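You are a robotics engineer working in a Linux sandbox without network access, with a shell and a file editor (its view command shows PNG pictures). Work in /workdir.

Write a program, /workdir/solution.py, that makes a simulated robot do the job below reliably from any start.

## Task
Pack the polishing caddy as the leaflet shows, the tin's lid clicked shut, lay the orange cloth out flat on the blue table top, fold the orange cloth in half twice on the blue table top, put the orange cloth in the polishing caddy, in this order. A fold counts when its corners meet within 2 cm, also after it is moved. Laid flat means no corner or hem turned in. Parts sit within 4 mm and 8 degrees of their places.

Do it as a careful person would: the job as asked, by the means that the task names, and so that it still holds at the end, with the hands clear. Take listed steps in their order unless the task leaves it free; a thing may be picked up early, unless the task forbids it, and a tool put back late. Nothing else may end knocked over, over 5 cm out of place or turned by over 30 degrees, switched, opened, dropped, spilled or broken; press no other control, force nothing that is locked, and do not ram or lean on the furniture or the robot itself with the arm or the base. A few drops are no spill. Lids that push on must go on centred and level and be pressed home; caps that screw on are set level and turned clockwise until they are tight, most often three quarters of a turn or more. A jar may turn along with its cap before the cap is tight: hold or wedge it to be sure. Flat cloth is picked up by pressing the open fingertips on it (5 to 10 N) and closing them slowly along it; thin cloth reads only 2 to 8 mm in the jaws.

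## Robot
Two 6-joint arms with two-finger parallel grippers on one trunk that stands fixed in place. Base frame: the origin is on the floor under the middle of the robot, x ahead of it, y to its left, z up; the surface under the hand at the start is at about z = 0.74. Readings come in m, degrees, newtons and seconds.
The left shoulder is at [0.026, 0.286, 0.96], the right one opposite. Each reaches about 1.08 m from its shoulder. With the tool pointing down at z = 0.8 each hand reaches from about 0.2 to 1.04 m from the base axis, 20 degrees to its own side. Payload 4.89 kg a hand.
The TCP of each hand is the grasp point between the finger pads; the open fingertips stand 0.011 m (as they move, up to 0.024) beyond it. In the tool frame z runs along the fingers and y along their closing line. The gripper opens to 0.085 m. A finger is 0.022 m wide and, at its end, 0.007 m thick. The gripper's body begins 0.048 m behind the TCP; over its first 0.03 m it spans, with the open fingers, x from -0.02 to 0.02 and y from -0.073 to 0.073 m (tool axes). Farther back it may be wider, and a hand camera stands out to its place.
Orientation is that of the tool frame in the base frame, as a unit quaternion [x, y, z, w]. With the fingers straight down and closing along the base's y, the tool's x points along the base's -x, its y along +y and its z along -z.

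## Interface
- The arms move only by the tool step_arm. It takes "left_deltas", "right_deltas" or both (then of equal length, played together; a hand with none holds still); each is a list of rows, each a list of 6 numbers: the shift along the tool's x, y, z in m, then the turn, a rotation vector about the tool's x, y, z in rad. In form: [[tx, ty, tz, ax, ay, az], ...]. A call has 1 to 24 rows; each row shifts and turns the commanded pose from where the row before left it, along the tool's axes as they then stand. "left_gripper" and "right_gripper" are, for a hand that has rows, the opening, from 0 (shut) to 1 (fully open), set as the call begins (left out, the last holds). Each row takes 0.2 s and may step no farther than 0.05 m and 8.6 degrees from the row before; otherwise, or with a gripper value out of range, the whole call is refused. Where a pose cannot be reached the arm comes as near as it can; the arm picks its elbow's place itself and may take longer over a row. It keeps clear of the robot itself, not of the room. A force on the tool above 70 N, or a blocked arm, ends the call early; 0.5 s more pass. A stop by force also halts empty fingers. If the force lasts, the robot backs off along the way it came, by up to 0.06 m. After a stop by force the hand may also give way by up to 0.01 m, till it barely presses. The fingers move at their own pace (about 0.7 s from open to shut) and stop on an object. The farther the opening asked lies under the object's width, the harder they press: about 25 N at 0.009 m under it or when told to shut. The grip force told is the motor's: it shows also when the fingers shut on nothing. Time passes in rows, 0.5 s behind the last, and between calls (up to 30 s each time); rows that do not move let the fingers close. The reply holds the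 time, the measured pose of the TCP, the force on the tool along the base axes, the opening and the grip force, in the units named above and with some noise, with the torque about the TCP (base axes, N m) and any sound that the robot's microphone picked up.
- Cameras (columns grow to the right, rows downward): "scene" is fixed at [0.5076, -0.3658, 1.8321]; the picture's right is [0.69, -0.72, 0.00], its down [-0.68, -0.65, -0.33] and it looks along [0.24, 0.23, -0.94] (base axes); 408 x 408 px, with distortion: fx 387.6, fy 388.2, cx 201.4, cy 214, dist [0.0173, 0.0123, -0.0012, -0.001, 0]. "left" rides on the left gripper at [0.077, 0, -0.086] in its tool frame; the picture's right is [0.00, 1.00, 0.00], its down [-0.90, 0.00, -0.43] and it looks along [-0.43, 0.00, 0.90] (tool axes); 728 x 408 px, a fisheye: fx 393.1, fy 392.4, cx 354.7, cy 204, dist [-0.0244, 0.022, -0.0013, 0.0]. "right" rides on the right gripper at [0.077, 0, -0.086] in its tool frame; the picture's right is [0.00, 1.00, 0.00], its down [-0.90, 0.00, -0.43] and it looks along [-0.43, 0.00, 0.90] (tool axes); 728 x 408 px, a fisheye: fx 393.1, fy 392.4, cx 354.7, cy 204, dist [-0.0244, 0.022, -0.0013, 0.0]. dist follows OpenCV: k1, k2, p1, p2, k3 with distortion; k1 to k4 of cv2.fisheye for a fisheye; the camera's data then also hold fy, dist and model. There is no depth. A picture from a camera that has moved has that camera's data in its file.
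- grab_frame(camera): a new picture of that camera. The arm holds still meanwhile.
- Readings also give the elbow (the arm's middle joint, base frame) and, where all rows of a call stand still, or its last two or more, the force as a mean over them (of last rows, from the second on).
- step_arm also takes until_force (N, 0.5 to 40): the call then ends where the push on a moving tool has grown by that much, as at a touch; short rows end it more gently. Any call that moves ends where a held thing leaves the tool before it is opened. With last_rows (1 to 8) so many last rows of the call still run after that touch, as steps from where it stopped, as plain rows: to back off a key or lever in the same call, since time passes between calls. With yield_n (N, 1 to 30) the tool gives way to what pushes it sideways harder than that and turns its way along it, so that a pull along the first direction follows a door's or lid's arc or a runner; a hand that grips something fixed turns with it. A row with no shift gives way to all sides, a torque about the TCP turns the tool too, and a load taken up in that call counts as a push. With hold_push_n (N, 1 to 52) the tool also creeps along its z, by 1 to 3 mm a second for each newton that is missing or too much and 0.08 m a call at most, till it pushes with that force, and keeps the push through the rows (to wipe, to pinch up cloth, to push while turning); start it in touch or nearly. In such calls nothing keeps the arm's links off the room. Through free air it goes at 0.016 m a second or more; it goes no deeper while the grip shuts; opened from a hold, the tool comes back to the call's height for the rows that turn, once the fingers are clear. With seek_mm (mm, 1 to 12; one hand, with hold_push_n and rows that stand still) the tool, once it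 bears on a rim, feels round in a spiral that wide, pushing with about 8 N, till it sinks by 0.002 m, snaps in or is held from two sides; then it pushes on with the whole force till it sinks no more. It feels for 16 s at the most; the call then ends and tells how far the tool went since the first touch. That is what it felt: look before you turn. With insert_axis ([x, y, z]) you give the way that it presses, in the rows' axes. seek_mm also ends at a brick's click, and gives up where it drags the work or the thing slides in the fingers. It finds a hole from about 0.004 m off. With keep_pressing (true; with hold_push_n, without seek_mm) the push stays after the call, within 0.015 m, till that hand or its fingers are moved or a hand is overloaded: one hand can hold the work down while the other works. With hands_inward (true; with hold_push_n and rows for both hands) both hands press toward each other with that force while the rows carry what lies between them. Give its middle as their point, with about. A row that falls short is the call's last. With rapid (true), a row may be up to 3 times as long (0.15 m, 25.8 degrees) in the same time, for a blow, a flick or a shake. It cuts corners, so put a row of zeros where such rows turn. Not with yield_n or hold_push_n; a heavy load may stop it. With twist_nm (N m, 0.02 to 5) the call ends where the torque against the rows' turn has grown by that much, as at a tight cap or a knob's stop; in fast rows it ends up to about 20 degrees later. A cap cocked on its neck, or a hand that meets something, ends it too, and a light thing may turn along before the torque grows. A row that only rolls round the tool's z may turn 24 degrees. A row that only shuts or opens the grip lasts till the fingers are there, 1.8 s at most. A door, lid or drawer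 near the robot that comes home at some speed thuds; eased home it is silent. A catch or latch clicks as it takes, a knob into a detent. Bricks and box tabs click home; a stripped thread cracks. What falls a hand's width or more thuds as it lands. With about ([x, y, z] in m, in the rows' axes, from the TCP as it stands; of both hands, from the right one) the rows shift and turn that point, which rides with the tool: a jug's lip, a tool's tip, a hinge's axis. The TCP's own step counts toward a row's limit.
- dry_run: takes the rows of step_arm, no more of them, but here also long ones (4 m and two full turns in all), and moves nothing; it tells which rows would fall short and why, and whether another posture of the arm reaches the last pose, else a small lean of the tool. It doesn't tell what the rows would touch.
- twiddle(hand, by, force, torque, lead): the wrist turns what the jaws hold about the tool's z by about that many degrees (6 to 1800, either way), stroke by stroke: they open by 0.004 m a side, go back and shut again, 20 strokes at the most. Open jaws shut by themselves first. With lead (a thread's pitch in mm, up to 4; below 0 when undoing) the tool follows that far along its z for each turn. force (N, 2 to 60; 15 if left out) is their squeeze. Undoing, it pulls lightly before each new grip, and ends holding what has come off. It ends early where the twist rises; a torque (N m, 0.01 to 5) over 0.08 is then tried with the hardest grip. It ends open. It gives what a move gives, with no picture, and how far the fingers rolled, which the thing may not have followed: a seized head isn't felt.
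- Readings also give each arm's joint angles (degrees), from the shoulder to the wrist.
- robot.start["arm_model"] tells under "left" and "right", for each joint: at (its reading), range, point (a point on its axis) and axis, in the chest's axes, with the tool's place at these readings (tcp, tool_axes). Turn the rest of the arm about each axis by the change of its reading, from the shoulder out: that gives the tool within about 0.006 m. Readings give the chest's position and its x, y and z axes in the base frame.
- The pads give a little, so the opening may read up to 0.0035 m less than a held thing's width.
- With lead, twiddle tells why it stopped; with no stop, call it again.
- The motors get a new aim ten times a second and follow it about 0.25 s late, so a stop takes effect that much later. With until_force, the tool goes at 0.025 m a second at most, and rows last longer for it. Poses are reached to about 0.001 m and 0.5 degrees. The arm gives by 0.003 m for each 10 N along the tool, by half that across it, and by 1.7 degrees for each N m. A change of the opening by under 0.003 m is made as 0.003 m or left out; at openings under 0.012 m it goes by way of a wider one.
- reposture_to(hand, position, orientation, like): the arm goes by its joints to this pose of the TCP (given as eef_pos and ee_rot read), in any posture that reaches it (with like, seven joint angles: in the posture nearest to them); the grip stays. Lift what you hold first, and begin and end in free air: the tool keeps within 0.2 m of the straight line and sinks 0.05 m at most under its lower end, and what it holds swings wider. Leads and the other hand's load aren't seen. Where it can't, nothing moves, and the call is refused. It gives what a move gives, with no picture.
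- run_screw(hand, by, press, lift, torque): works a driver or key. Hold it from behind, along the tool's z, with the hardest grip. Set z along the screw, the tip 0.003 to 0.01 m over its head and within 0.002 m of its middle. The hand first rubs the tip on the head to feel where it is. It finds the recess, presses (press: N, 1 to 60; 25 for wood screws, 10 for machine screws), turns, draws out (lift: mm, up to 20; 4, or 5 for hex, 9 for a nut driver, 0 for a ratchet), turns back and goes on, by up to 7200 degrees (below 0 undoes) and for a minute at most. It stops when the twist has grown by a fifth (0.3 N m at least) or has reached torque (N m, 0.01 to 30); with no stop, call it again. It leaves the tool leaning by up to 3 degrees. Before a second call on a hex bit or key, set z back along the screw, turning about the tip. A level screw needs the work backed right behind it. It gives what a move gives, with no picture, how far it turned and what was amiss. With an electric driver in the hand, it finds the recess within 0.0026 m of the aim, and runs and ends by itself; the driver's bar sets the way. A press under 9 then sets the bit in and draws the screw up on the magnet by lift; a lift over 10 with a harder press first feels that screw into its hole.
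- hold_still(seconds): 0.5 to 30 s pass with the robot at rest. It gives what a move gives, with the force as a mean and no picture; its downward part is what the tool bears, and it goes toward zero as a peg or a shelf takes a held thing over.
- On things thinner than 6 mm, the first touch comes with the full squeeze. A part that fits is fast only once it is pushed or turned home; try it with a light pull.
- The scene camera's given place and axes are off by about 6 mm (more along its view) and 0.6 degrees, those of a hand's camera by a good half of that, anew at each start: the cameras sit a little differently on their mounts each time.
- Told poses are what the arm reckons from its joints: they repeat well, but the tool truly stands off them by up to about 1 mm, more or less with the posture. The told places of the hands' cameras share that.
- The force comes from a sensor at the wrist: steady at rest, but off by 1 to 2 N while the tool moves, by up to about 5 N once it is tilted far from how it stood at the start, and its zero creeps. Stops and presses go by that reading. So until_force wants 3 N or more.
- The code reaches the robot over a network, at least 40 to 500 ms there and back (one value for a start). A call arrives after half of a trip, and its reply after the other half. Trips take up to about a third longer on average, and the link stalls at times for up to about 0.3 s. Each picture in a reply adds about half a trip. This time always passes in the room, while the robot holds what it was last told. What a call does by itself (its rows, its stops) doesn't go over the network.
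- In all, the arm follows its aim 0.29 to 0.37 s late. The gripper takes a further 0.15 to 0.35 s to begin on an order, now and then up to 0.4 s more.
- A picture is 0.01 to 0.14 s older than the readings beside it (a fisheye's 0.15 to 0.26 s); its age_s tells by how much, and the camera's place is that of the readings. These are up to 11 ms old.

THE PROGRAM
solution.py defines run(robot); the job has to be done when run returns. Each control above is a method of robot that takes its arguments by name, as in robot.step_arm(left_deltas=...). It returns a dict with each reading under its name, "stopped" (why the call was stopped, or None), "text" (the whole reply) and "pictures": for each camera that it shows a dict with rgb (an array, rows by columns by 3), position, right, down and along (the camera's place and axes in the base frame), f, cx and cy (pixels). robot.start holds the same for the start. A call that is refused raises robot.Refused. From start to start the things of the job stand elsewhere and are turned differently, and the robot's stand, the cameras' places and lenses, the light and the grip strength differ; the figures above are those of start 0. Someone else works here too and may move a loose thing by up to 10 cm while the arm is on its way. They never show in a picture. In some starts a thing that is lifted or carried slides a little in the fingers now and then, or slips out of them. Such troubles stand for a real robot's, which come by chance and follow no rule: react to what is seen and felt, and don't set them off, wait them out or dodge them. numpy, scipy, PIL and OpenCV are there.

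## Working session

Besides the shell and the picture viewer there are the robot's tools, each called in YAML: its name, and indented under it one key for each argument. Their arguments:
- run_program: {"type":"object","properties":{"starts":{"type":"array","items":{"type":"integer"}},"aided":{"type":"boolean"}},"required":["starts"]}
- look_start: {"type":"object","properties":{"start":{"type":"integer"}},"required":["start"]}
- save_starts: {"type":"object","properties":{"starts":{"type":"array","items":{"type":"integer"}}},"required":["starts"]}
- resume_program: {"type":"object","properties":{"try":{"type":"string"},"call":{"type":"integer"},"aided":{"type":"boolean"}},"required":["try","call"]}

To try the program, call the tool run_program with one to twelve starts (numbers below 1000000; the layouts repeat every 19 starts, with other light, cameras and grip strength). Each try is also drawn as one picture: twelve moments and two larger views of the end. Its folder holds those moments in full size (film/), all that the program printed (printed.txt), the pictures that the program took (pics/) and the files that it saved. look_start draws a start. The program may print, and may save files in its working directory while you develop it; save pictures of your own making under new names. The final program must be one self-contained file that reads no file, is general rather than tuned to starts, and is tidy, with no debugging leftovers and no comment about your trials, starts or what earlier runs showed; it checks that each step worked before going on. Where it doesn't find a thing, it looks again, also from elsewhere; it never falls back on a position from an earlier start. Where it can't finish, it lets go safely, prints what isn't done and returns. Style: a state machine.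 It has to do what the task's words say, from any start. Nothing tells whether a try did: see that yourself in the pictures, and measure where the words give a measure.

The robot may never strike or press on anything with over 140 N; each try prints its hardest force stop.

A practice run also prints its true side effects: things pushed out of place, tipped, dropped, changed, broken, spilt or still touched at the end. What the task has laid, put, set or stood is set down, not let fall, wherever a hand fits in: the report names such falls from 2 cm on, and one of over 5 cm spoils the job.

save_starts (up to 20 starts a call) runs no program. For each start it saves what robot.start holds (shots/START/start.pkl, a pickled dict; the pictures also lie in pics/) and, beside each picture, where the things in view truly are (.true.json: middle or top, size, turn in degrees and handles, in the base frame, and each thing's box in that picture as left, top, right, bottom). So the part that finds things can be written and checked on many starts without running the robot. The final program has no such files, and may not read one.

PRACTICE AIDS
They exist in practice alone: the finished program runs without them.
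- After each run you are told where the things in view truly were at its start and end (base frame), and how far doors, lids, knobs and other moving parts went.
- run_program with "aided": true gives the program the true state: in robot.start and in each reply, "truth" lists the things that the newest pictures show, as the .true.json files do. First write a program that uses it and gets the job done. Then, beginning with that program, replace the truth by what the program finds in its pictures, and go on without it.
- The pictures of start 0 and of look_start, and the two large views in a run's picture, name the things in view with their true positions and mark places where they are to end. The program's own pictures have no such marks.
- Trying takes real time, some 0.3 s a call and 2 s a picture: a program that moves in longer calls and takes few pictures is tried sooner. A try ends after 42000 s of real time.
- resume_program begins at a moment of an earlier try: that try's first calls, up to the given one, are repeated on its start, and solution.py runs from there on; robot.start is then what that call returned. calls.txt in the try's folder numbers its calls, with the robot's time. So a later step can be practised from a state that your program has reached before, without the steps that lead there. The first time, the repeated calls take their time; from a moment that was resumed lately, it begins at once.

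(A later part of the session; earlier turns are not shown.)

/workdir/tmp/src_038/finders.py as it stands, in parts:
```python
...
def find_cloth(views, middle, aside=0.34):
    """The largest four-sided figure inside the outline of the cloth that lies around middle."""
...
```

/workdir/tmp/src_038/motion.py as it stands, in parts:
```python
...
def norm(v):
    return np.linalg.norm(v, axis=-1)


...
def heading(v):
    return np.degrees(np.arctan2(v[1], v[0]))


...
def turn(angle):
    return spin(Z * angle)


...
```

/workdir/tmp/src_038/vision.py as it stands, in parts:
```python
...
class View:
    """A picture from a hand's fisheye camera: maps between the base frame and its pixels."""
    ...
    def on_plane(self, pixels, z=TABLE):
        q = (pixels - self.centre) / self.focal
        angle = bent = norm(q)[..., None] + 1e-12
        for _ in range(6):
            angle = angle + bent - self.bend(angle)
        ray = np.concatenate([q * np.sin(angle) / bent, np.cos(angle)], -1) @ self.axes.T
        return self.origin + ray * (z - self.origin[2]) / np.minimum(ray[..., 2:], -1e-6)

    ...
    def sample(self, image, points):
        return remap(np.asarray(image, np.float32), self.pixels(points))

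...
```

run_program:
  starts: [312,313,314,315,316,317,318,319,320,321,322,323]

```text
start 312: the program ran to its end; ended at 418 s after 250 calls; force stops 0; side effects: none; picture: runs/038_start312/film.png
truly, at the start (base frame, m): polishing caddy middle [0.796, -0.263, 0.755], turned 1.0 degrees; wax tin middle [0.663, 0.201, 0.757], turned 36.0 degrees; polish bottle middle [0.769, 0.218, 0.788], turned -45.0 degrees; tire shine bottle middle [0.548, 0.161, 0.783], turned -10.0 degrees; glass cleaner bottle middle [0.553, 0.284, 0.778], turned -72.0 degrees; wax tin lid middle [0.601, 0.42, 0.746], turned -1.0 degrees; orange cloth middle [0.732, 0.031, 0.743], its own corners [[0.587, 0.132, 0.741], [0.636, -0.172, 0.747], [0.706, 0.122, 0.742], [0.891, 0.175, 0.741]], 64% lying open; blue table top top [0.91, -0.02, 0.74], turned -90.0 degrees; polishing caddy top [0.797, -0.297, 0.744], turned 1.0 degrees
truly, at the end (base frame, m): polishing caddy middle [0.796, -0.263, 0.755], turned 1.0 degrees; wax tin middle [0.726, -0.158, 0.761], turned 100.0 degrees; polish bottle middle [0.784, -0.157, 0.792], turned -57.0 degrees; tire shine bottle middle [0.836, -0.158, 0.787], turned -18.0 degrees; glass cleaner bottle middle [0.88, -0.157, 0.782], turned -87.0 degrees; wax tin lid middle [0.726, -0.158, 0.775], turned 43.0 degrees; orange cloth middle [0.78, -0.3, 0.751], its own corners [[0.711, -0.231, 0.75], [0.711, -0.228, 0.748], [0.716, -0.22, 0.747], [0.722, -0.222, 0.745]], 27% lying open; blue table top top [0.91, -0.02, 0.74], turned -90.0 degrees; polishing caddy top [0.797, -0.297, 0.744], turned 1.0 degrees
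The job is done.

start 313: the program ran to its end; ended at 544 s after 345 calls; force stops 0; side effects: none; picture: runs/038_start313/film.png
truly, at the start (base frame, m): polishing caddy middle [0.6, -0.446, 0.755], turned -173.0 degrees; wax tin middle [0.56, 0.21, 0.757], turned 1.0 degrees; polish bottle middle [0.868, 0.261, 0.788], turned 35.0 degrees; tire shine bottle middle [0.704, 0.2, 0.783], turned -23.0 degrees; glass cleaner bottle middle [0.751, 0.263, 0.778], turned -99.0 degrees; wax tin lid middle [0.574, 0.411, 0.746], turned -154.0 degrees; orange cloth middle [0.609, 0.028, 0.743], its own corners [[0.465, 0.131, 0.741], [0.511, -0.173, 0.747], [0.585, 0.119, 0.742], [0.77, 0.171, 0.741]], 64% lying open; blue table top top [0.76, -0.07, 0.74], turned -90.0 degrees; polishing caddy top [0.596, -0.412, 0.744], turned -173.0 degrees; caddy leaflet middle [0.938, -0.329, 0.873], turned -98.0 degrees
truly, at the end (base frame, m): polishing caddy middle [0.6, -0.445, 0.755], turned -173.0 degrees; wax tin middle [0.684, -0.539, 0.761], turned 65.0 degrees; polish bottle middle [0.625, -0.549, 0.792], turned 93.0 degrees; tire shine bottle middle [0.573, -0.556, 0.787], turned -68.0 degrees; glass cleaner bottle middle [0.529, -0.561, 0.782], turned -126.0 degrees; wax tin lid middle [0.684, -0.539, 0.775], turned -94.0 degrees; orange cloth middle [0.586, -0.407, 0.757], its own corners [[0.514, -0.342, 0.748], [0.501, -0.347, 0.745], [0.519, -0.34, 0.746], [0.523, -0.347, 0.745]], 22% lying open; blue table top top [0.76, -0.07, 0.74], turned -90.0 degrees; polishing caddy top [0.596, -0.412, 0.744], turned -173.0 degrees
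insert failed: stopped in row 14 (right hand): the held thing left the tool; the commanded pose is now the measured one
The job is done.

start 314: the program ran to its end; ended at 473 s after 271 calls; force stops 0; side effects: none; picture: runs/038_start314/film.png
truly, at the start (base frame, m): polishing caddy middle [0.772, -0.531, 0.755], turned 123.0 degrees; wax tin middle [0.734, 0.109, 0.757], turned -112.0 degrees; polish bottle middle [0.917, 0.057, 0.788], turned 28.0 degrees; tire shine bottle middle [0.803, 0.313, 0.783], turned -164.0 degrees; glass cleaner bottle middle [0.849, 0.127, 0.778], turned -73.0 degrees; wax tin lid middle [0.584, 0.25, 0.746], turned -138.0 degrees; orange cloth middle [0.682, -0.069, 0.743], its own corners [[0.537, 0.032, 0.741], [0.586, -0.271, 0.747], [0.656, 0.022, 0.742], [0.841, 0.076, 0.741]], 64% lying open; blue table top top [0.86, -0.12, 0.74], turned -90.0 degrees; polishing caddy top [0.801, -0.512, 0.744], turned 123.0 degrees
truly, at the end (base frame, m): polishing caddy middle [0.773, -0.531, 0.755], turned 123.0 degrees; wax tin middle [0.725, -0.647, 0.761], turned -112.0 degrees; polish bottle middle [0.692, -0.598, 0.792], turned 58.0 degrees; tire shine bottle middle [0.662, -0.556, 0.787], turned 137.0 degrees; glass cleaner bottle middle [0.637, -0.517, 0.782], turned -163.0 degrees; wax tin lid middle [0.725, -0.647, 0.775], turned -123.0 degrees; orange cloth middle [0.801, -0.509, 0.756], its own corners [[0.809, -0.41, 0.749], [0.808, -0.407, 0.748], [0.812, -0.411, 0.746], [0.806, -0.419, 0.745]], 23% lying open; blue table top top [0.86, -0.12, 0.74], turned -90.0 degrees; polishing caddy top [0.801, -0.513, 0.744], turned 123.0 degrees
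The job is done.

start 315: the program ran to its end; ended at 545 s after 329 calls; force stops 0; side effects: none; picture: runs/038_start315/film.png
truly, at the start (base frame, m): polishing caddy middle [0.805, -0.268, 0.755], turned 99.0 degrees; wax tin middle [0.939, 0.28, 0.757], turned -146.0 degrees; polish bottle middle [0.794, 0.336, 0.788], turned 120.0 degrees; tire shine bottle middle [0.783, 0.418, 0.783], turned 79.0 degrees; glass cleaner bottle middle [0.586, 0.298, 0.778], turned 29.0 degrees; wax tin lid middle [0.951, 0.423, 0.746], turned -61.0 degrees; orange cloth middle [0.732, 0.131, 0.743], its own corners [[0.587, 0.232, 0.741], [0.636, -0.072, 0.747], [0.706, 0.222, 0.742], [0.891, 0.275, 0.741]], 64% lying open; blue table top top [0.91, 0.08, 0.74], turned -90.0 degrees; polishing caddy top [0.838, -0.262, 0.744], turned 99.0 degrees
truly, at the end (base frame, m): polishing caddy middle [0.806, -0.267, 0.755], turned 100.0 degrees; wax tin middle [0.716, -0.354, 0.761], turned -160.0 degrees; polish bottle middle [0.704, -0.295, 0.792], turned 30.0 degrees; tire shine bottle middle [0.696, -0.243, 0.787], turned 4.0 degrees; glass cleaner bottle middle [0.687, -0.199, 0.782], turned -31.0 degrees; wax tin lid middle [0.716, -0.354, 0.775], turned -92.0 degrees; orange cloth middle [0.845, -0.254, 0.757], its own corners [[0.902, -0.178, 0.747], [0.898, -0.171, 0.745], [0.912, -0.185, 0.746], [0.903, -0.189, 0.746]], 22% lying open; blue table top top [0.91, 0.08, 0.74], turned -90.0 degrees; polishing caddy top [0.839, -0.262, 0.744], turned 100.0 degrees
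The job is done.

start 316: the program ran to its end; ended at 604 s after 323 calls; force stops 0; side effects: none; picture: runs/038_start316/film.png
truly, at the start (base frame, m): polishing caddy middle [0.69, -0.299, 0.755], turned -76.0 degrees; wax tin middle [0.715, 0.409, 0.757], turned 61.0 degrees; polish bottle middle [0.701, 0.301, 0.788], turned 92.0 degrees; tire shine bottle middle [0.624, 0.32, 0.783], turned 17.0 degrees; glass cleaner bottle middle [0.58, 0.41, 0.778], turned -56.0 degrees; wax tin lid middle [0.528, 0.316, 0.746], turned 9.0 degrees; orange cloth middle [0.632, 0.081, 0.743], its own corners [[0.487, 0.182, 0.741], [0.536, -0.122, 0.747], [0.606, 0.172, 0.742], [0.791, 0.225, 0.741]], 64% lying open; blue table top top [0.81, 0.03, 0.74], turned -90.0 degrees; polishing caddy top [0.657, -0.307, 0.744], turned -76.0 degrees; caddy leaflet middle [0.98, -0.133, 0.873], turned -89.0 degrees
truly, at the end (base frame, m): polishing caddy middle [0.69, -0.298, 0.755], turned -76.0 degrees; wax tin middle [0.776, -0.205, 0.761], turned 61.0 degrees; polish bottle middle [0.789, -0.262, 0.792], turned 34.0 degrees; tire shine bottle middle [0.802, -0.312, 0.787], turned 79.0 degrees; glass cleaner bottle middle [0.812, -0.358, 0.782], turned -26.0 degrees; wax tin lid middle [0.776, -0.205, 0.775], turned 24.0 degrees; orange cloth middle [0.662, -0.309, 0.748], its own corners [[0.608, -0.4, 0.749], [0.607, -0.401, 0.747], [0.605, -0.4, 0.747], [0.607, -0.4, 0.745]], 27% lying open; blue table top top [0.81, 0.03, 0.74], turned -90.0 degrees; polishing caddy top [0.657, -0.307, 0.744], turned -76.0 degrees
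fetch failed: the wax tin is not in the hand
The job is done.

start 317: the program ran to its end; ended at 556 s after 269 calls; force stops 0; side effects: none; picture: runs/038_start317/film.png
truly, at the start (base frame, m): polishing caddy middle [0.762, -0.334, 0.755], turned -9.0 degrees; wax tin middle [0.588, 0.237, 0.757], turned 126.0 degrees; polish bottle middle [0.523, 0.318, 0.788], turned -29.0 degrees; tire shine bottle middle [0.583, 0.318, 0.783], turned 179.0 degrees; glass cleaner bottle middle [0.834, 0.385, 0.778], turned -22.0 degrees; wax tin lid middle [0.768, 0.252, 0.746], turned 103.0 degrees; orange cloth middle [0.683, 0.058, 0.743], its own corners [[0.535, 0.156, 0.741], [0.59, -0.147, 0.747], [0.655, 0.147, 0.742], [0.838, 0.206, 0.741]], 64% lying open; blue table top top [0.86, -0.02, 0.74], turned -90.0 degrees; polishing caddy top [0.757, -0.368, 0.744], turned -9.0 degrees
truly, at the end (base frame, m): polishing caddy middle [0.762, -0.334, 0.755], turned -9.0 degrees; wax tin middle [0.71, -0.219, 0.761], turned 106.0 degrees; polish bottle middle [0.77, -0.229, 0.792], turned -29.0 degrees; tire shine bottle middle [0.818, -0.237, 0.787], turned 149.0 degrees; glass cleaner bottle middle [0.865, -0.245, 0.782], turned -26.0 degrees; wax tin lid middle [0.71, -0.219, 0.775], turned 103.0 degrees; orange cloth middle [0.747, -0.368, 0.751], its own corners [[0.701, -0.277, 0.75], [0.702, -0.275, 0.748], [0.704, -0.278, 0.746], [0.706, -0.279, 0.745]], 26% lying open; blue table top top [0.86, -0.02, 0.74], turned -90.0 degrees; polishing caddy top [0.757, -0.368, 0.744], turned -9.0 degrees
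The job is done.

start 318: the program ran to its end; ended at 564 s after 327 calls; force stops 0; side effects: none; picture: runs/038_start318/film.png
truly, at the start (base frame, m): polishing caddy middle [0.635, -0.522, 0.755], turned -17.0 degrees; wax tin middle [0.928, 0.146, 0.757], turned -17.0 degrees; polish bottle middle [0.833, 0.165, 0.788], turned -128.0 degrees; tire shine bottle middle [0.808, 0.301, 0.783], turned 19.0 degrees; glass cleaner bottle middle [0.501, 0.132, 0.778], turned -75.0 degrees; wax tin lid middle [0.624, 0.15, 0.746], turned 179.0 degrees; orange cloth middle [0.637, -0.061, 0.743], its own corners [[0.5, 0.052, 0.741], [0.525, -0.255, 0.747], [0.619, 0.031, 0.742], [0.807, 0.071, 0.741]], 63% lying open; blue table top top [0.86, -0.12, 0.74], turned -90.0 degrees; polishing caddy top [0.625, -0.554, 0.744], turned -17.0 degrees
truly, at the end (base frame, m): polishing caddy middle [0.635, -0.522, 0.755], turned -17.0 degrees; wax tin middle [0.598, -0.4, 0.761], turned -8.0 degrees; polish bottle middle [0.655, -0.419, 0.792], turned -144.0 degrees; tire shine bottle middle [0.705, -0.432, 0.787], turned -11.0 degrees; glass cleaner bottle middle [0.747, -0.446, 0.782], turned -105.0 degrees; wax tin lid middle [0.598, -0.4, 0.775], turned -166.0 degrees; orange cloth middle [0.615, -0.552, 0.75], its own corners [[0.573, -0.462, 0.75], [0.568, -0.459, 0.748], [0.573, -0.454, 0.747], [0.565, -0.453, 0.745]], 28% lying open; blue table top top [0.86, -0.12, 0.74], turned -90.0 degrees; polishing caddy top [0.625, -0.554, 0.744], turned -17.0 degrees
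insert failed: stopped in row 6 (right hand): the held thing left the tool; the commanded pose is now the measured one
The job is done.

start 319: the program ran to its end; ended at 516 s after 315 calls; force stops 0; side effects: none; picture: runs/038_start319/film.png
truly, at the start (base frame, m): polishing caddy middle [0.714, -0.299, 0.755], turned -33.0 degrees; wax tin middle [0.68, 0.371, 0.757], turned -176.0 degrees; polish bottle middle [0.56, 0.315, 0.788], turned 171.0 degrees; tire shine bottle middle [0.588, 0.258, 0.783], turned -162.0 degrees; glass cleaner bottle middle [0.602, 0.377, 0.778], turned 162.0 degrees; wax tin lid middle [0.748, 0.492, 0.746], turned 10.0 degrees; orange cloth middle [0.682, 0.105, 0.743], its own corners [[0.541, 0.211, 0.741], [0.579, -0.094, 0.747], [0.66, 0.196, 0.742], [0.846, 0.244, 0.741]], 64% lying open; blue table top top [0.81, 0.03, 0.74], turned -90.0 degrees; polishing caddy top [0.695, -0.328, 0.744], turned -33.0 degrees; caddy leaflet middle [1.043, -0.162, 0.873], turned -92.0 degrees
truly, at the end (base frame, m): polishing caddy middle [0.714, -0.299, 0.755], turned -33.0 degrees; wax tin middle [0.714, -0.173, 0.761], turned -141.0 degrees; polish bottle middle [0.763, -0.207, 0.792], turned 65.0 degrees; tire shine bottle middle [0.805, -0.234, 0.787], turned -173.0 degrees; glass cleaner bottle middle [0.845, -0.259, 0.782], turned -165.0 degrees; wax tin lid middle [0.714, -0.173, 0.775], turned 11.0 degrees; orange cloth middle [0.684, -0.318, 0.751], its own corners [[0.667, -0.218, 0.748], [0.67, -0.216, 0.746], [0.677, -0.221, 0.746], [0.683, -0.221, 0.745]], 26% lying open; blue table top top [0.81, 0.03, 0.74], turned -90.0 degrees; polishing caddy top [0.695, -0.327, 0.744], turned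 -33.0 degrees
set_down failed: stopped in row 11 (left hand): the held thing left the tool; the commanded pose is now the measured one
The job is done.

start 320: the program ran to its end; ended at 553 s after 288 calls; force stops 0; side effects: none; picture: runs/038_start320/film.png
truly, at the start (base frame, m): polishing caddy middle [0.789, -0.351, 0.755], turned 21.0 degrees; wax tin middle [0.74, 0.288, 0.757], turned -71.0 degrees; polish bottle middle [0.84, 0.263, 0.788], turned -67.0 degrees; tire shine bottle middle [0.956, 0.225, 0.783], turned 150.0 degrees; glass cleaner bottle middle [0.62, 0.373, 0.778], turned 99.0 degrees; wax tin lid middle [0.595, 0.231, 0.746], turned -145.0 degrees; orange cloth middle [0.658, 0.021, 0.743], its own corners [[0.52, 0.133, 0.741], [0.546, -0.173, 0.747], [0.639, 0.113, 0.742], [0.827, 0.153, 0.741]], 64% lying open; blue table top top [0.86, -0.02, 0.74], turned -90.0 degrees; polishing caddy top [0.801, -0.383, 0.744], turned 21.0 degrees
truly, at the end (base frame, m): polishing caddy middle [0.79, -0.352, 0.755], turned 21.0 degrees; wax tin middle [0.688, -0.281, 0.761], turned -160.0 degrees; polish bottle middle [0.742, -0.257, 0.792], turned -81.0 degrees; tire shine bottle middle [0.791, -0.239, 0.787], turned 121.0 degrees; glass cleaner bottle middle [0.832, -0.223, 0.782], turned -66.0 degrees; wax tin lid middle [0.688, -0.281, 0.775], turned 140.0 degrees; orange cloth middle [0.79, -0.39, 0.748], its own corners [[0.7, -0.33, 0.75], [0.694, -0.334, 0.749], [0.703, -0.335, 0.747], [0.704, -0.336, 0.745]], 27% lying open; blue table top top [0.86, -0.02, 0.74], turned -90.0 degrees; polishing caddy top [0.802, -0.384, 0.744], turned 21.0 degrees
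The job is done.

start 321: the program ran to its end; ended at 458 s after 268 calls; force stops 0; side effects: none; picture: runs/038_start321/film.png
truly, at the start (base frame, m): polishing caddy middle [0.699, -0.493, 0.755], turned 166.0 degrees; wax tin middle [0.484, 0.134, 0.757], turned -130.0 degrees; polish bottle middle [0.674, 0.17, 0.788], turned 68.0 degrees; tire shine bottle middle [0.613, 0.215, 0.783], turned -73.0 degrees; glass cleaner bottle middle [0.533, 0.36, 0.778], turned -32.0 degrees; wax tin lid middle [0.886, 0.215, 0.746], turned 127.0 degrees; orange cloth middle [0.671, -0.03, 0.743], its own corners [[0.524, 0.069, 0.741], [0.578, -0.233, 0.747], [0.644, 0.06, 0.742], [0.827, 0.118, 0.741]], 64% lying open; blue table top top [0.81, -0.07, 0.74], turned -90.0 degrees; polishing caddy top [0.707, -0.46, 0.744], turned 166.0 degrees
truly, at the end (base frame, m): polishing caddy middle [0.7, -0.491, 0.755], turned 167.0 degrees; wax tin middle [0.745, -0.608, 0.761], turned -71.0 degrees; polish bottle middle [0.685, -0.594, 0.792], turned 72.0 degrees; tire shine bottle middle [0.635, -0.582, 0.787], turned -73.0 degrees; glass cleaner bottle middle [0.591, -0.573, 0.782], turned -36.0 degrees; wax tin lid middle [0.745, -0.608, 0.775], turned 172.0 degrees; orange cloth middle [0.706, -0.459, 0.754], its own corners [[0.652, -0.377, 0.75], [0.646, -0.378, 0.747], [0.644, -0.37, 0.745], [0.63, -0.386, 0.745]], 24% lying open; blue table top top [0.81, -0.07, 0.74], turned -90.0 degrees; polishing caddy top [0.707, -0.458, 0.744], turned 167.0 degrees
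The job is done.

start 322: the program ran to its end; ended at 680 s after 386 calls; force stops 0; side effects: none; picture: runs/038_start322/film.png
truly, at the start (base frame, m): polishing caddy middle [0.67, -0.4, 0.755], turned -25.0 degrees; wax tin middle [0.701, 0.393, 0.757], turned -87.0 degrees; polish bottle middle [0.714, 0.212, 0.788], turned 151.0 degrees; tire shine bottle middle [0.928, 0.167, 0.783], turned 119.0 degrees; glass cleaner bottle middle [0.861, 0.141, 0.778], turned 24.0 degrees; wax tin lid middle [0.64, 0.299, 0.746], turned -39.0 degrees; orange cloth middle [0.632, -0.019, 0.743], its own corners [[0.487, 0.082, 0.741], [0.536, -0.221, 0.747], [0.606, 0.072, 0.742], [0.791, 0.126, 0.741]], 64% lying open; blue table top top [0.81, -0.07, 0.74], turned -90.0 degrees; polishing caddy top [0.656, -0.431, 0.744], turned -25.0 degrees
truly, at the end (base frame, m): polishing caddy middle [0.671, -0.4, 0.755], turned -25.0 degrees; wax tin middle [0.651, -0.274, 0.761], turned -57.0 degrees; polish bottle middle [0.706, -0.3, 0.792], turned 136.0 degrees; tire shine bottle middle [0.752, -0.321, 0.787], turned 88.0 degrees; glass cleaner bottle middle [0.794, -0.341, 0.782], turned 127.0 degrees; wax tin lid middle [0.651, -0.274, 0.775], turned 6.0 degrees; orange cloth middle [0.652, -0.427, 0.748], its own corners [[0.627, -0.323, 0.75], [0.62, -0.319, 0.749], [0.623, -0.327, 0.747], [0.624, -0.327, 0.745]], 28% lying open; blue table top top [0.81, -0.07, 0.74], turned -90.0 degrees; polishing caddy top [0.657, -0.43, 0.744], turned -25.0 degrees
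The job is done.

start 323: the program ran to its end; ended at 492 s after 311 calls; force stops 0; side effects: none; picture: runs/038_start323/film.png
truly, at the start (base frame, m): polishing caddy middle [0.774, -0.425, 0.755], turned 73.0 degrees; wax tin middle [0.716, 0.205, 0.757], turned 72.0 degrees; polish bottle middle [0.591, 0.156, 0.788], turned 44.0 degrees; tire shine bottle middle [0.856, 0.298, 0.783], turned 56.0 degrees; glass cleaner bottle middle [0.691, 0.088, 0.778], turned -173.0 degrees; wax tin lid middle [0.939, 0.092, 0.746], turned -137.0 degrees; orange cloth middle [0.732, -0.069, 0.743], its own corners [[0.587, 0.032, 0.741], [0.636, -0.272, 0.747], [0.706, 0.022, 0.742], [0.891, 0.075, 0.741]], 64% lying open; blue table top top [0.91, -0.12, 0.74], turned -90.0 degrees; polishing caddy top [0.807, -0.435, 0.744], turned 73.0 degrees
truly, at the end (base frame, m): polishing caddy middle [0.775, -0.425, 0.755], turned 73.0 degrees; wax tin middle [0.656, -0.461, 0.761], turned 86.0 degrees; polish bottle middle [0.671, -0.404, 0.792], turned 74.0 degrees; tire shine bottle middle [0.687, -0.356, 0.787], turned -65.0 degrees; glass cleaner bottle middle [0.7, -0.312, 0.782], turned 67.0 degrees; wax tin lid middle [0.656, -0.461, 0.775], turned -152.0 degrees; orange cloth middle [0.808, -0.423, 0.749], its own corners [[0.897, -0.368, 0.75], [0.897, -0.365, 0.748], [0.899, -0.368, 0.747], [0.9, -0.37, 0.746]], 27% lying open; blue table top top [0.91, -0.12, 0.74], turned -90.0 degrees; polishing caddy top [0.807, -0.435, 0.744], turned 73.0 degrees
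fetch failed: stopped in row 1 (right hand): the force on the tool changed by as much as was asked; the commanded pose now lies on the row's line, as far along as the tool got
The job is done.
```

```bash
cd /workdir && cat > tmp/chk38.py <<'EOF'
import numpy as np
from itertools import combinations
D = {
312: ([0.796,-0.263],1,[[0.726,-0.158],[0.784,-0.157],[0.836,-0.158],[0.88,-0.157]],[[0.711,-0.231,0.75],[0.711,-0.228,0.748],[0.716,-0.22,0.747],[0.722,-0.222,0.745]],[0.78,-0.3]),
313: ([0.6,-0.445],-173,[[0.684,-0.539],[0.625,-0.549],[0.573,-0.556],[0.529,-0.561]],[[0.514,-0.342,0.748],[0.501,-0.347,0.745],[0.519,-0.34,0.746],[0.523,-0.347,0.745]],[0.586,-0.407]),
314: ([0.773,-0.531],123,[[0.725,-0.647],[0.692,-0.598],[0.662,-0.556],[0.637,-0.517]],[[0.809,-0.41,0.749],[0.808,-0.407,0.748],[0.812,-0.411,0.746],[0.806,-0.419,0.745]],[0.801,-0.509]),
315: ([0.806,-0.267],100,[[0.716,-0.354],[0.704,-0.295],[0.696,-0.243],[0.687,-0.199]],[[0.902,-0.178,0.747],[0.898,-0.171,0.745],[0.912,-0.185,0.746],[0.903,-0.189,0.746]],[0.845,-0.254]),
316: ([0.69,-0.298],-76,[[0.776,-0.205],[0.789,-0.262],[0.802,-0.312],[0.812,-0.358]],[[0.608,-0.4,0.749],[0.607,-0.401,0.747],[0.605,-0.4,0.747],[0.607,-0.4,0.745]],[0.662,-0.309]),
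317: ([0.762,-0.334],-9,[[0.71,-0.219],[0.77,-0.229],[0.818,-0.237],[0.865,-0.245]],[[0.701,-0.277,0.75],[0.702,-0.275,0.748],[0.704,-0.278,0.746],[0.706,-0.279,0.745]],[0.747,-0.368]),
318: ([0.635,-0.522],-17,[[0.598,-0.4],[0.655,-0.419],[0.705,-0.432],[0.747,-0.446]],[[0.573,-0.462,0.75],[0.568,-0.459,0.748],[0.573,-0.454,0.747],[0.565,-0.453,0.745]],[0.615,-0.552]),
319: ([0.714,-0.299],-33,[[0.714,-0.173],[0.763,-0.207],[0.805,-0.234],[0.845,-0.259]],[[0.667,-0.218,0.748],[0.67,-0.216,0.746],[0.677,-0.221,0.746],[0.683,-0.221,0.745]],[0.684,-0.318]),
320: ([0.79,-0.352],21,[[0.688,-0.281],[0.742,-0.257],[0.791,-0.239],[0.832,-0.223]],[[0.7,-0.33,0.75],[0.694,-0.334,0.749],[0.703,-0.335,0.747],[0.704,-0.336,0.745]],[0.79,-0.39]),
321: ([0.7,-0.491],167,[[0.745,-0.608],[0.685,-0.594],[0.635,-0.582],[0.591,-0.573]],[[0.652,-0.377,0.75],[0.646,-0.378,0.747],[0.644,-0.37,0.745],[0.63,-0.386,0.745]],[0.706,-0.459]),
322: ([0.671,-0.4],-25,[[0.651,-0.274],[0.706,-0.3],[0.752,-0.321],[0.794,-0.341]],[[0.627,-0.323,0.75],[0.62,-0.319,0.749],[0.623,-0.327,0.747],[0.624,-0.327,0.745]],[0.652,-0.427]),
323: ([0.775,-0.425],73,[[0.656,-0.461],[0.671,-0.404],[0.687,-0.356],[0.7,-0.312]],[[0.897,-0.368,0.75],[0.897,-0.365,0.748],[0.899,-0.368,0.747],[0.9,-0.37,0.746]],[0.808,-0.423]),
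}
W = np.array([[-.07,.1055],[-.01,.1055],[.041,.1055],[.0865,.1055]])
for s,(c,yaw,parts,cor,mid) in D.items():
    a=np.radians(yaw); R=np.array([[np.cos(a),-np.sin(a)],[np.sin(a),np.cos(a)]])
    loc=(np.array(parts)-c)@R
    cor=np.array(cor)
    g={f"{i}{j}":float(round(1000*np.linalg.norm(cor[i]-cor[j]),1)) for i,j in combinations(range(4),2)}
    print(s,"wells",np.round(1000*np.linalg.norm(loc-W,axis=1),1),"max gap",max(g.values()),g,"cloth mid",np.round(1000*((np.array(mid)-c)@R-[0,-.035])),"corner",np.round(1000*((cor[:,:2].mean(0)-c)@R-[0,-.035])))
EOF
python3 tmp/chk38.py; cat tmp/m35.py; ls runs/038_start313 runs/038_start313/pics | head -90
```

```text
312 wells [2.  0.7 1.5 1.2] max gap 15.1 {'01': 3.6, '02': 12.4, '03': 15.1, '12': 9.5, '13': 12.9, '23': 6.6} cloth mid [-17.  -2.] corner [-80.  74.]
313 wells [2.7 2.3 1.5 2.1] max gap 22.0 {'01': 14.2, '02': 5.7, '03': 10.7, '12': 19.3, '13': 22.0, '23': 8.1} cloth mid [ 9. -4.] corner [ 73. -76.]
314 wells [2.4 2.3 1.9 1.2] max gap 12.5 {'01': 3.3, '02': 4.4, '03': 10.3, '12': 6.0, '13': 12.5, '23': 10.0} cloth mid [ 3. -0.] corner [ 81. -60.]
315 wells [1.8 0.2 2.2 1.1] max gap 19.8 {'01': 8.3, '02': 12.2, '03': 11.1, '12': 19.8, '13': 18.7, '23': 9.8} cloth mid [ 6. -6.] corner [ 68. -76.]
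316 wells [0.7 1.2 0.4 2.1] max gap 4.1 {'01': 2.4, '02': 3.6, '03': 4.1, '12': 2.2, '13': 2.2, '23': 2.8} cloth mid [4. 5.] corner [ 79. -71.]
317 wells [0.7 1.6 1.3 2. ] max gap 7.3 {'01': 3.0, '02': 5.1, '03': 7.3, '12': 4.1, '13': 6.4, '23': 2.4} cloth mid [-9. -1.] corner [-67.  82.]
318 wells [1.1 1.5 1.1 1.6] max gap 13.0 {'01': 6.2, '02': 8.5, '03': 13.0, '12': 7.1, '13': 7.3, '23': 8.3} cloth mid [-10.   0.] corner [-81.  78.]
319 wells [1.4 1.9 1.4 1.7] max gap 16.6 {'01': 4.1, '02': 10.6, '03': 16.6, '12': 8.6, '13': 14.0, '23': 6.1} cloth mid [-15.   3.] corner [-77.  80.]
320 wells [2.7 0.9 0.6 1.1] max gap 11.0 {'01': 7.3, '02': 6.6, '03': 8.8, '12': 9.3, '13': 11.0, '23': 2.4} cloth mid [-14.  -0.] corner [-77.  84.]
321 wells [1.6 2.3 2.9 1.7] max gap 24.3 {'01': 6.8, '02': 11.7, '03': 24.3, '12': 8.5, '13': 18.0, '23': 21.3} cloth mid [1. 2.] corner [ 81. -63.]
322 wells [1.4 0.5 1.  0.1] max gap 9.8 {'01': 8.1, '02': 6.4, '03': 7.1, '12': 8.8, '13': 9.8, '23': 2.2} cloth mid [-6.  2.] corner [-75.  84.]
323 wells [2.4 0.3 1.4 0.8] max gap 6.2 {'01': 3.6, '02': 3.6, '03': 5.4, '12': 3.7, '13': 6.2, '23': 2.4} cloth mid [12.  4.] corner [ 91. -66.]
import glob,sys,cv2,numpy as np
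rows=[]
for s in sys.argv[1:]:
    P=sorted(glob.glob(f'runs/035_start{s}/pics/*.png'))
    L=[p for p in P if 'left' in p][-7:]; R=[p for p in P if 'right' in p][-1:]
    print(s,[p.split('/')[-1] for p in L+R])
    ims=[]
    for p in L[-6:-1]+R:
        im=cv2.imread(p)[:,160:568]; im=cv2.resize(im,(320,320),interpolation=cv2.INTER_AREA); cv2.putText(im,f'{s} '+p.split('/')[-1][:-4],(4,14),0,0.5,(0,255,255),1); ims.append(im)
    rows.append(np.hstack(ims))
cv2.imwrite('tmp/m.png',np.vstack(rows))
runs/038_start313:
calls.txt
film
film.png
pics
printed.txt
solution.py

runs/038_start313/pics:
000_left.json
000_left.png
000_right.json
000_right.png
000_scene.json
000_scene.png
003_left.json
003_left.png
005_right.json
005_right.png
009_left.json
009_left.png
011_right.json
011_right.png
015_left.json
015_left.png
017_right.json
017_right.png
021_left.json
021_left.png
023_right.json
023_right.png
027_left.json
027_left.png
029_right.json
029_right.png
036_right.json
036_right.png
042_right.json
042_right.png
046_right.json
046_right.png
053_right.json
053_right.png
059_right.json
059_right.png
065_right.json
065_right.png
070_right.json
070_right.png
078_right.json
078_right.png
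088_right.json
088_right.png
095_left.json
095_left.png
101_left.json
101_left.png
105_left.json
105_left.png
117_right.json
117_right.png
123_right.json
123_right.png
134_left.json
134_left.png
136_right.json
136_right.png
139_left.json
139_left.png
141_right.json
141_right.png
145_left.json
145_left.png
147_right.json
147_right.png
150_left.json
150_left.png
152_right.json
152_right.png
156_left.json
156_left.png
158_right.json
158_right.png
164_right.json
164_right.png
169_right.json
169_right.png
174_right.json
174_right.png
184_right.json
```

```bash
cd /workdir && sed -e "s#runs/035_start{s}#runs/{sys.argv[1]}_start{s}#; s#sys.argv\[1:\]#sys.argv[2:]#" tmp/m35.py > tmp/mu.py && python3 tmp/mu.py 038 313 314 315 321 && cat tmp/ov2.py && cat runs/038_start313/pics/003_left.json
```

```text
313 ['287_left.png', '292_left.png', '314_left.png', '327_left.png', '347_left.png', '360_left.png', '376_left.png', '388_right.png']
314 ['207_left.png', '213_left.png', '235_left.png', '248_left.png', '269_left.png', '282_left.png', '300_left.png', '312_right.png']
315 ['272_left.png', '277_left.png', '299_left.png', '312_left.png', '333_left.png', '345_left.png', '363_left.png', '374_right.png']
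321 ['205_left.png', '211_left.png', '233_left.png', '246_left.png', '267_left.png', '280_left.png', '297_left.png', '308_right.png']
"""rectified pictures with true own corners: ov2.py TAG[,TAG] RUN START..."""
import sys,glob,re,pickle,cv2,numpy as np,types
S=types.ModuleType('S'); exec(''.join(open(f'/workdir/src/{f}.py').read() for f in 'motion pack vision finders'.split()),S.__dict__)
def load(p):
    d=pickle.load(open(p,'rb')); d['rgb']=cv2.imread(p[:-4]+'.png')[...,::-1]
    return d,S.View(d,d.get('mount',np.zeros(6)),d.get('gains',np.ones(3)))
def rect(p,label,px=.0007,half=.125):
    d,v=load(p); c=d['all']['orange cloth']; m=np.array(c['centre']); g=S.ground(m[0]-half,m[0]+half,m[1]-half,m[1]+half,px,.746)
    im=np.ascontiguousarray((v.sample(v.rgb,g)*255).clip(0,255).astype(np.uint8)[...,::-1]); n=int(2*half/px)-1
    for k,C in zip('ABCD',c['own_corners']):
        q=v.on_plane(v.pixels(np.array([C])),.746)[0]; p=tuple(int(x) for x in (q-g[0,0])[:2]/px); cv2.circle(im,p,2,(255,0,0),-1); cv2.putText(im,k,(p[0]+4,p[1]),0,.4,(255,255,255),1)
    cv2.putText(im,label,(4,n-6),0,.5,(0,255,255),1); return im[:n,:n]
def sheet(ims,cols=4):
    while len(ims)%cols: ims.append(ims[0]*0)
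    cv2.imwrite('/workdir/tmp/m.png',np.vstack([np.hstack(ims[i:i+cols]) for i in range(0,len(ims),cols)]))
if __name__=='__main__':
  ims=[]
  for s in sys.argv[3:]:
    for tag in sys.argv[1].split(','):
      P=sorted(glob.glob(f'/workdir/runs/{sys.argv[2]}_start{s}/p*_{tag}_*.pkl'),key=lambda s:int(re.search(r'/p(\d+)_',s)[1]))
      ims.append(rect(P[-1],f'{s} {tag}'))
  sheet(ims)
{"position": [0.464, 0.2995, 1.1054], "right": [-0.0006, 1.0, 0.0001], "down": [0.9031, 0.0005, 0.4294], "along": [0.4294, 0.0003, -0.9031], "f": 393.1, "cx": 354.7, "cy": 204.0, "fy": 392.4, "dist": [-0.0244, 0.022, -0.0013, 0.0], "model": "fisheye", "age_s": 0.215}
```

View /workdir/tmp/m.png

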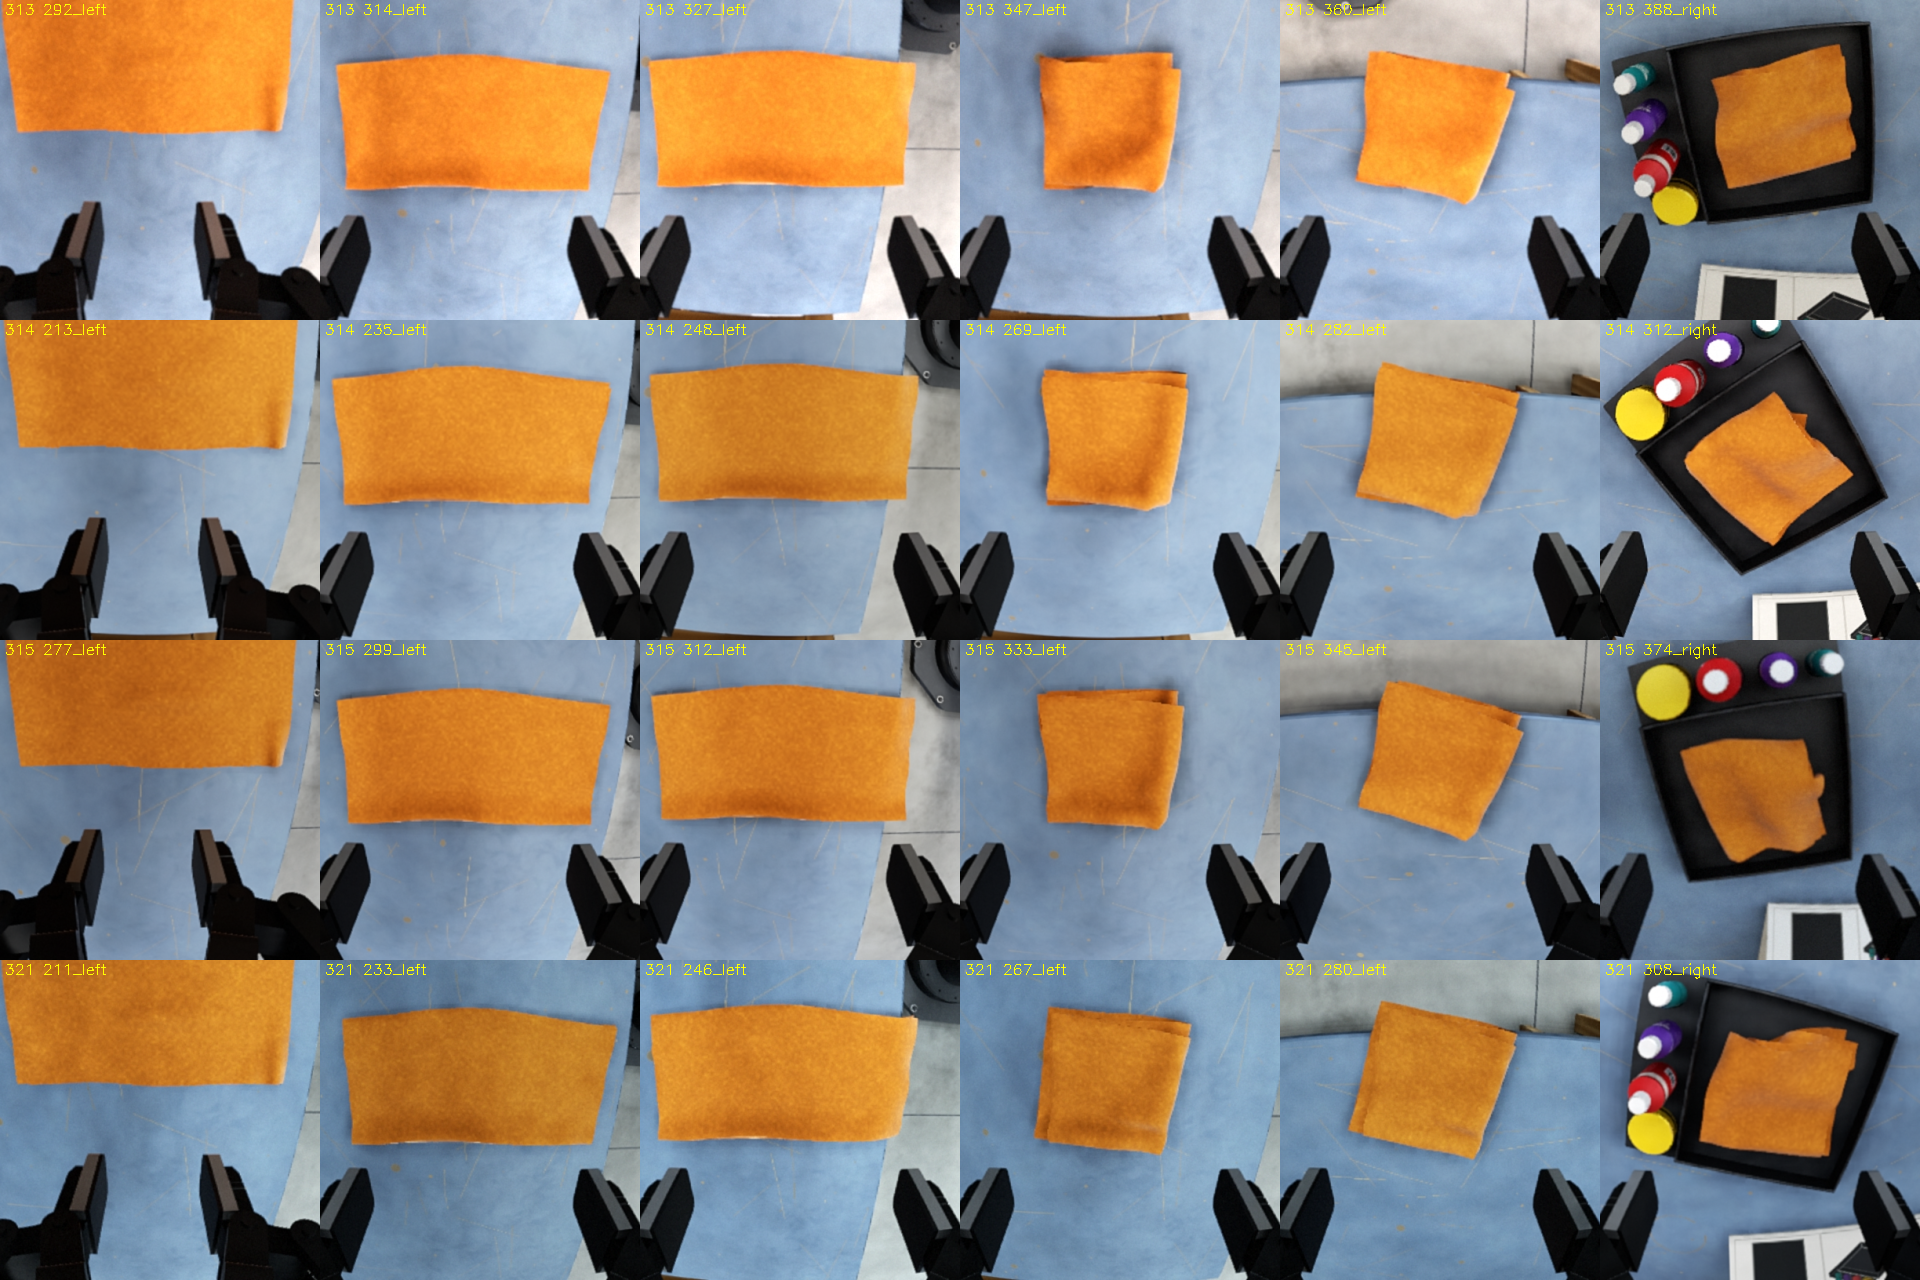

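```bash
cd /workdir && cat > tmp/ovu.py <<'EOF'
"""rectified end pictures of an unaided run: ovu.py RUN CHK [which]"""
import sys,glob,json,cv2,numpy as np,types,io,contextlib
S=types.ModuleType('S'); exec(''.join(open(f'/workdir/src/{f}.py').read() for f in 'motion pack vision finders'.split()),S.__dict__)
G={}
with contextlib.redirect_stdout(io.StringIO()): exec(open(sys.argv[2]).read(),G)
def load(p):
    d=json.load(open(p[:-4]+'.json')); d['rgb']=cv2.imread(p)[...,::-1]; return S.View(d)
def rect(v,m,label,cor=(),px=.00055,half=.125,yaw=0):
    n=int(2*half/px); u=np.linspace(-half,half,n); R=S.turn(yaw)
    g=np.stack([*np.meshgrid(u,-u),np.zeros((n,n))],-1)@R.T+[m[0],m[1],.747]
    im=np.ascontiguousarray((v.sample(v.rgb,g)*255).clip(0,255).astype(np.uint8)[...,::-1])
    for k,C in zip('ABCD',cor):
        q=(np.array(C)-[m[0],m[1],.747])@R; p=(int((q[0]+half)/px),int((half-q[1])/px)); cv2.circle(im,p,2,(255,0,0),-1); cv2.putText(im,k,(p[0]+4,p[1]),0,.4,(255,255,255),1)
    cv2.line(im,(n-60,n-10),(n-60+int(.02/px),n-10),(255,255,255),2); cv2.putText(im,label,(4,n-6),0,.5,(0,255,255),1); return im
ims=[]
for s,(c,yaw,parts,cor,mid) in G['D'].items():
    P=sorted(glob.glob(f'/workdir/runs/{sys.argv[1]}_start{s}/pics/*.png'))
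    if len(sys.argv)>3:
        p=[p for p in P if 'left' in p][int(sys.argv[3])]; v=load(p); k=S.find_cloth([v],v.on_plane(np.array([[354.,150.]]),.74)[0]); ims.append(rect(v,k.corners.mean(0),f'{s} '+p[-12:-4])); continue
    p=[p for p in P if 'right' in p][-1]; d=np.mean(cor,0)[:2]-mid
    ims.append(rect(load(p),mid,f'{s}',cor,yaw=yaw+90*round((S.heading(d)-yaw+135)/90)))
cv2.imwrite('/workdir/tmp/m.png',np.vstack([np.hstack(ims[i:i+4]) for i in range(0,len(ims),4)]))
EOF
python3 tmp/ovu.py 038 tmp/chk38.py -3 && cp tmp/m.png tmp/m2.png && python3 tmp/ovu.py 038 tmp/chk38.py
```

```text
(no output)
```

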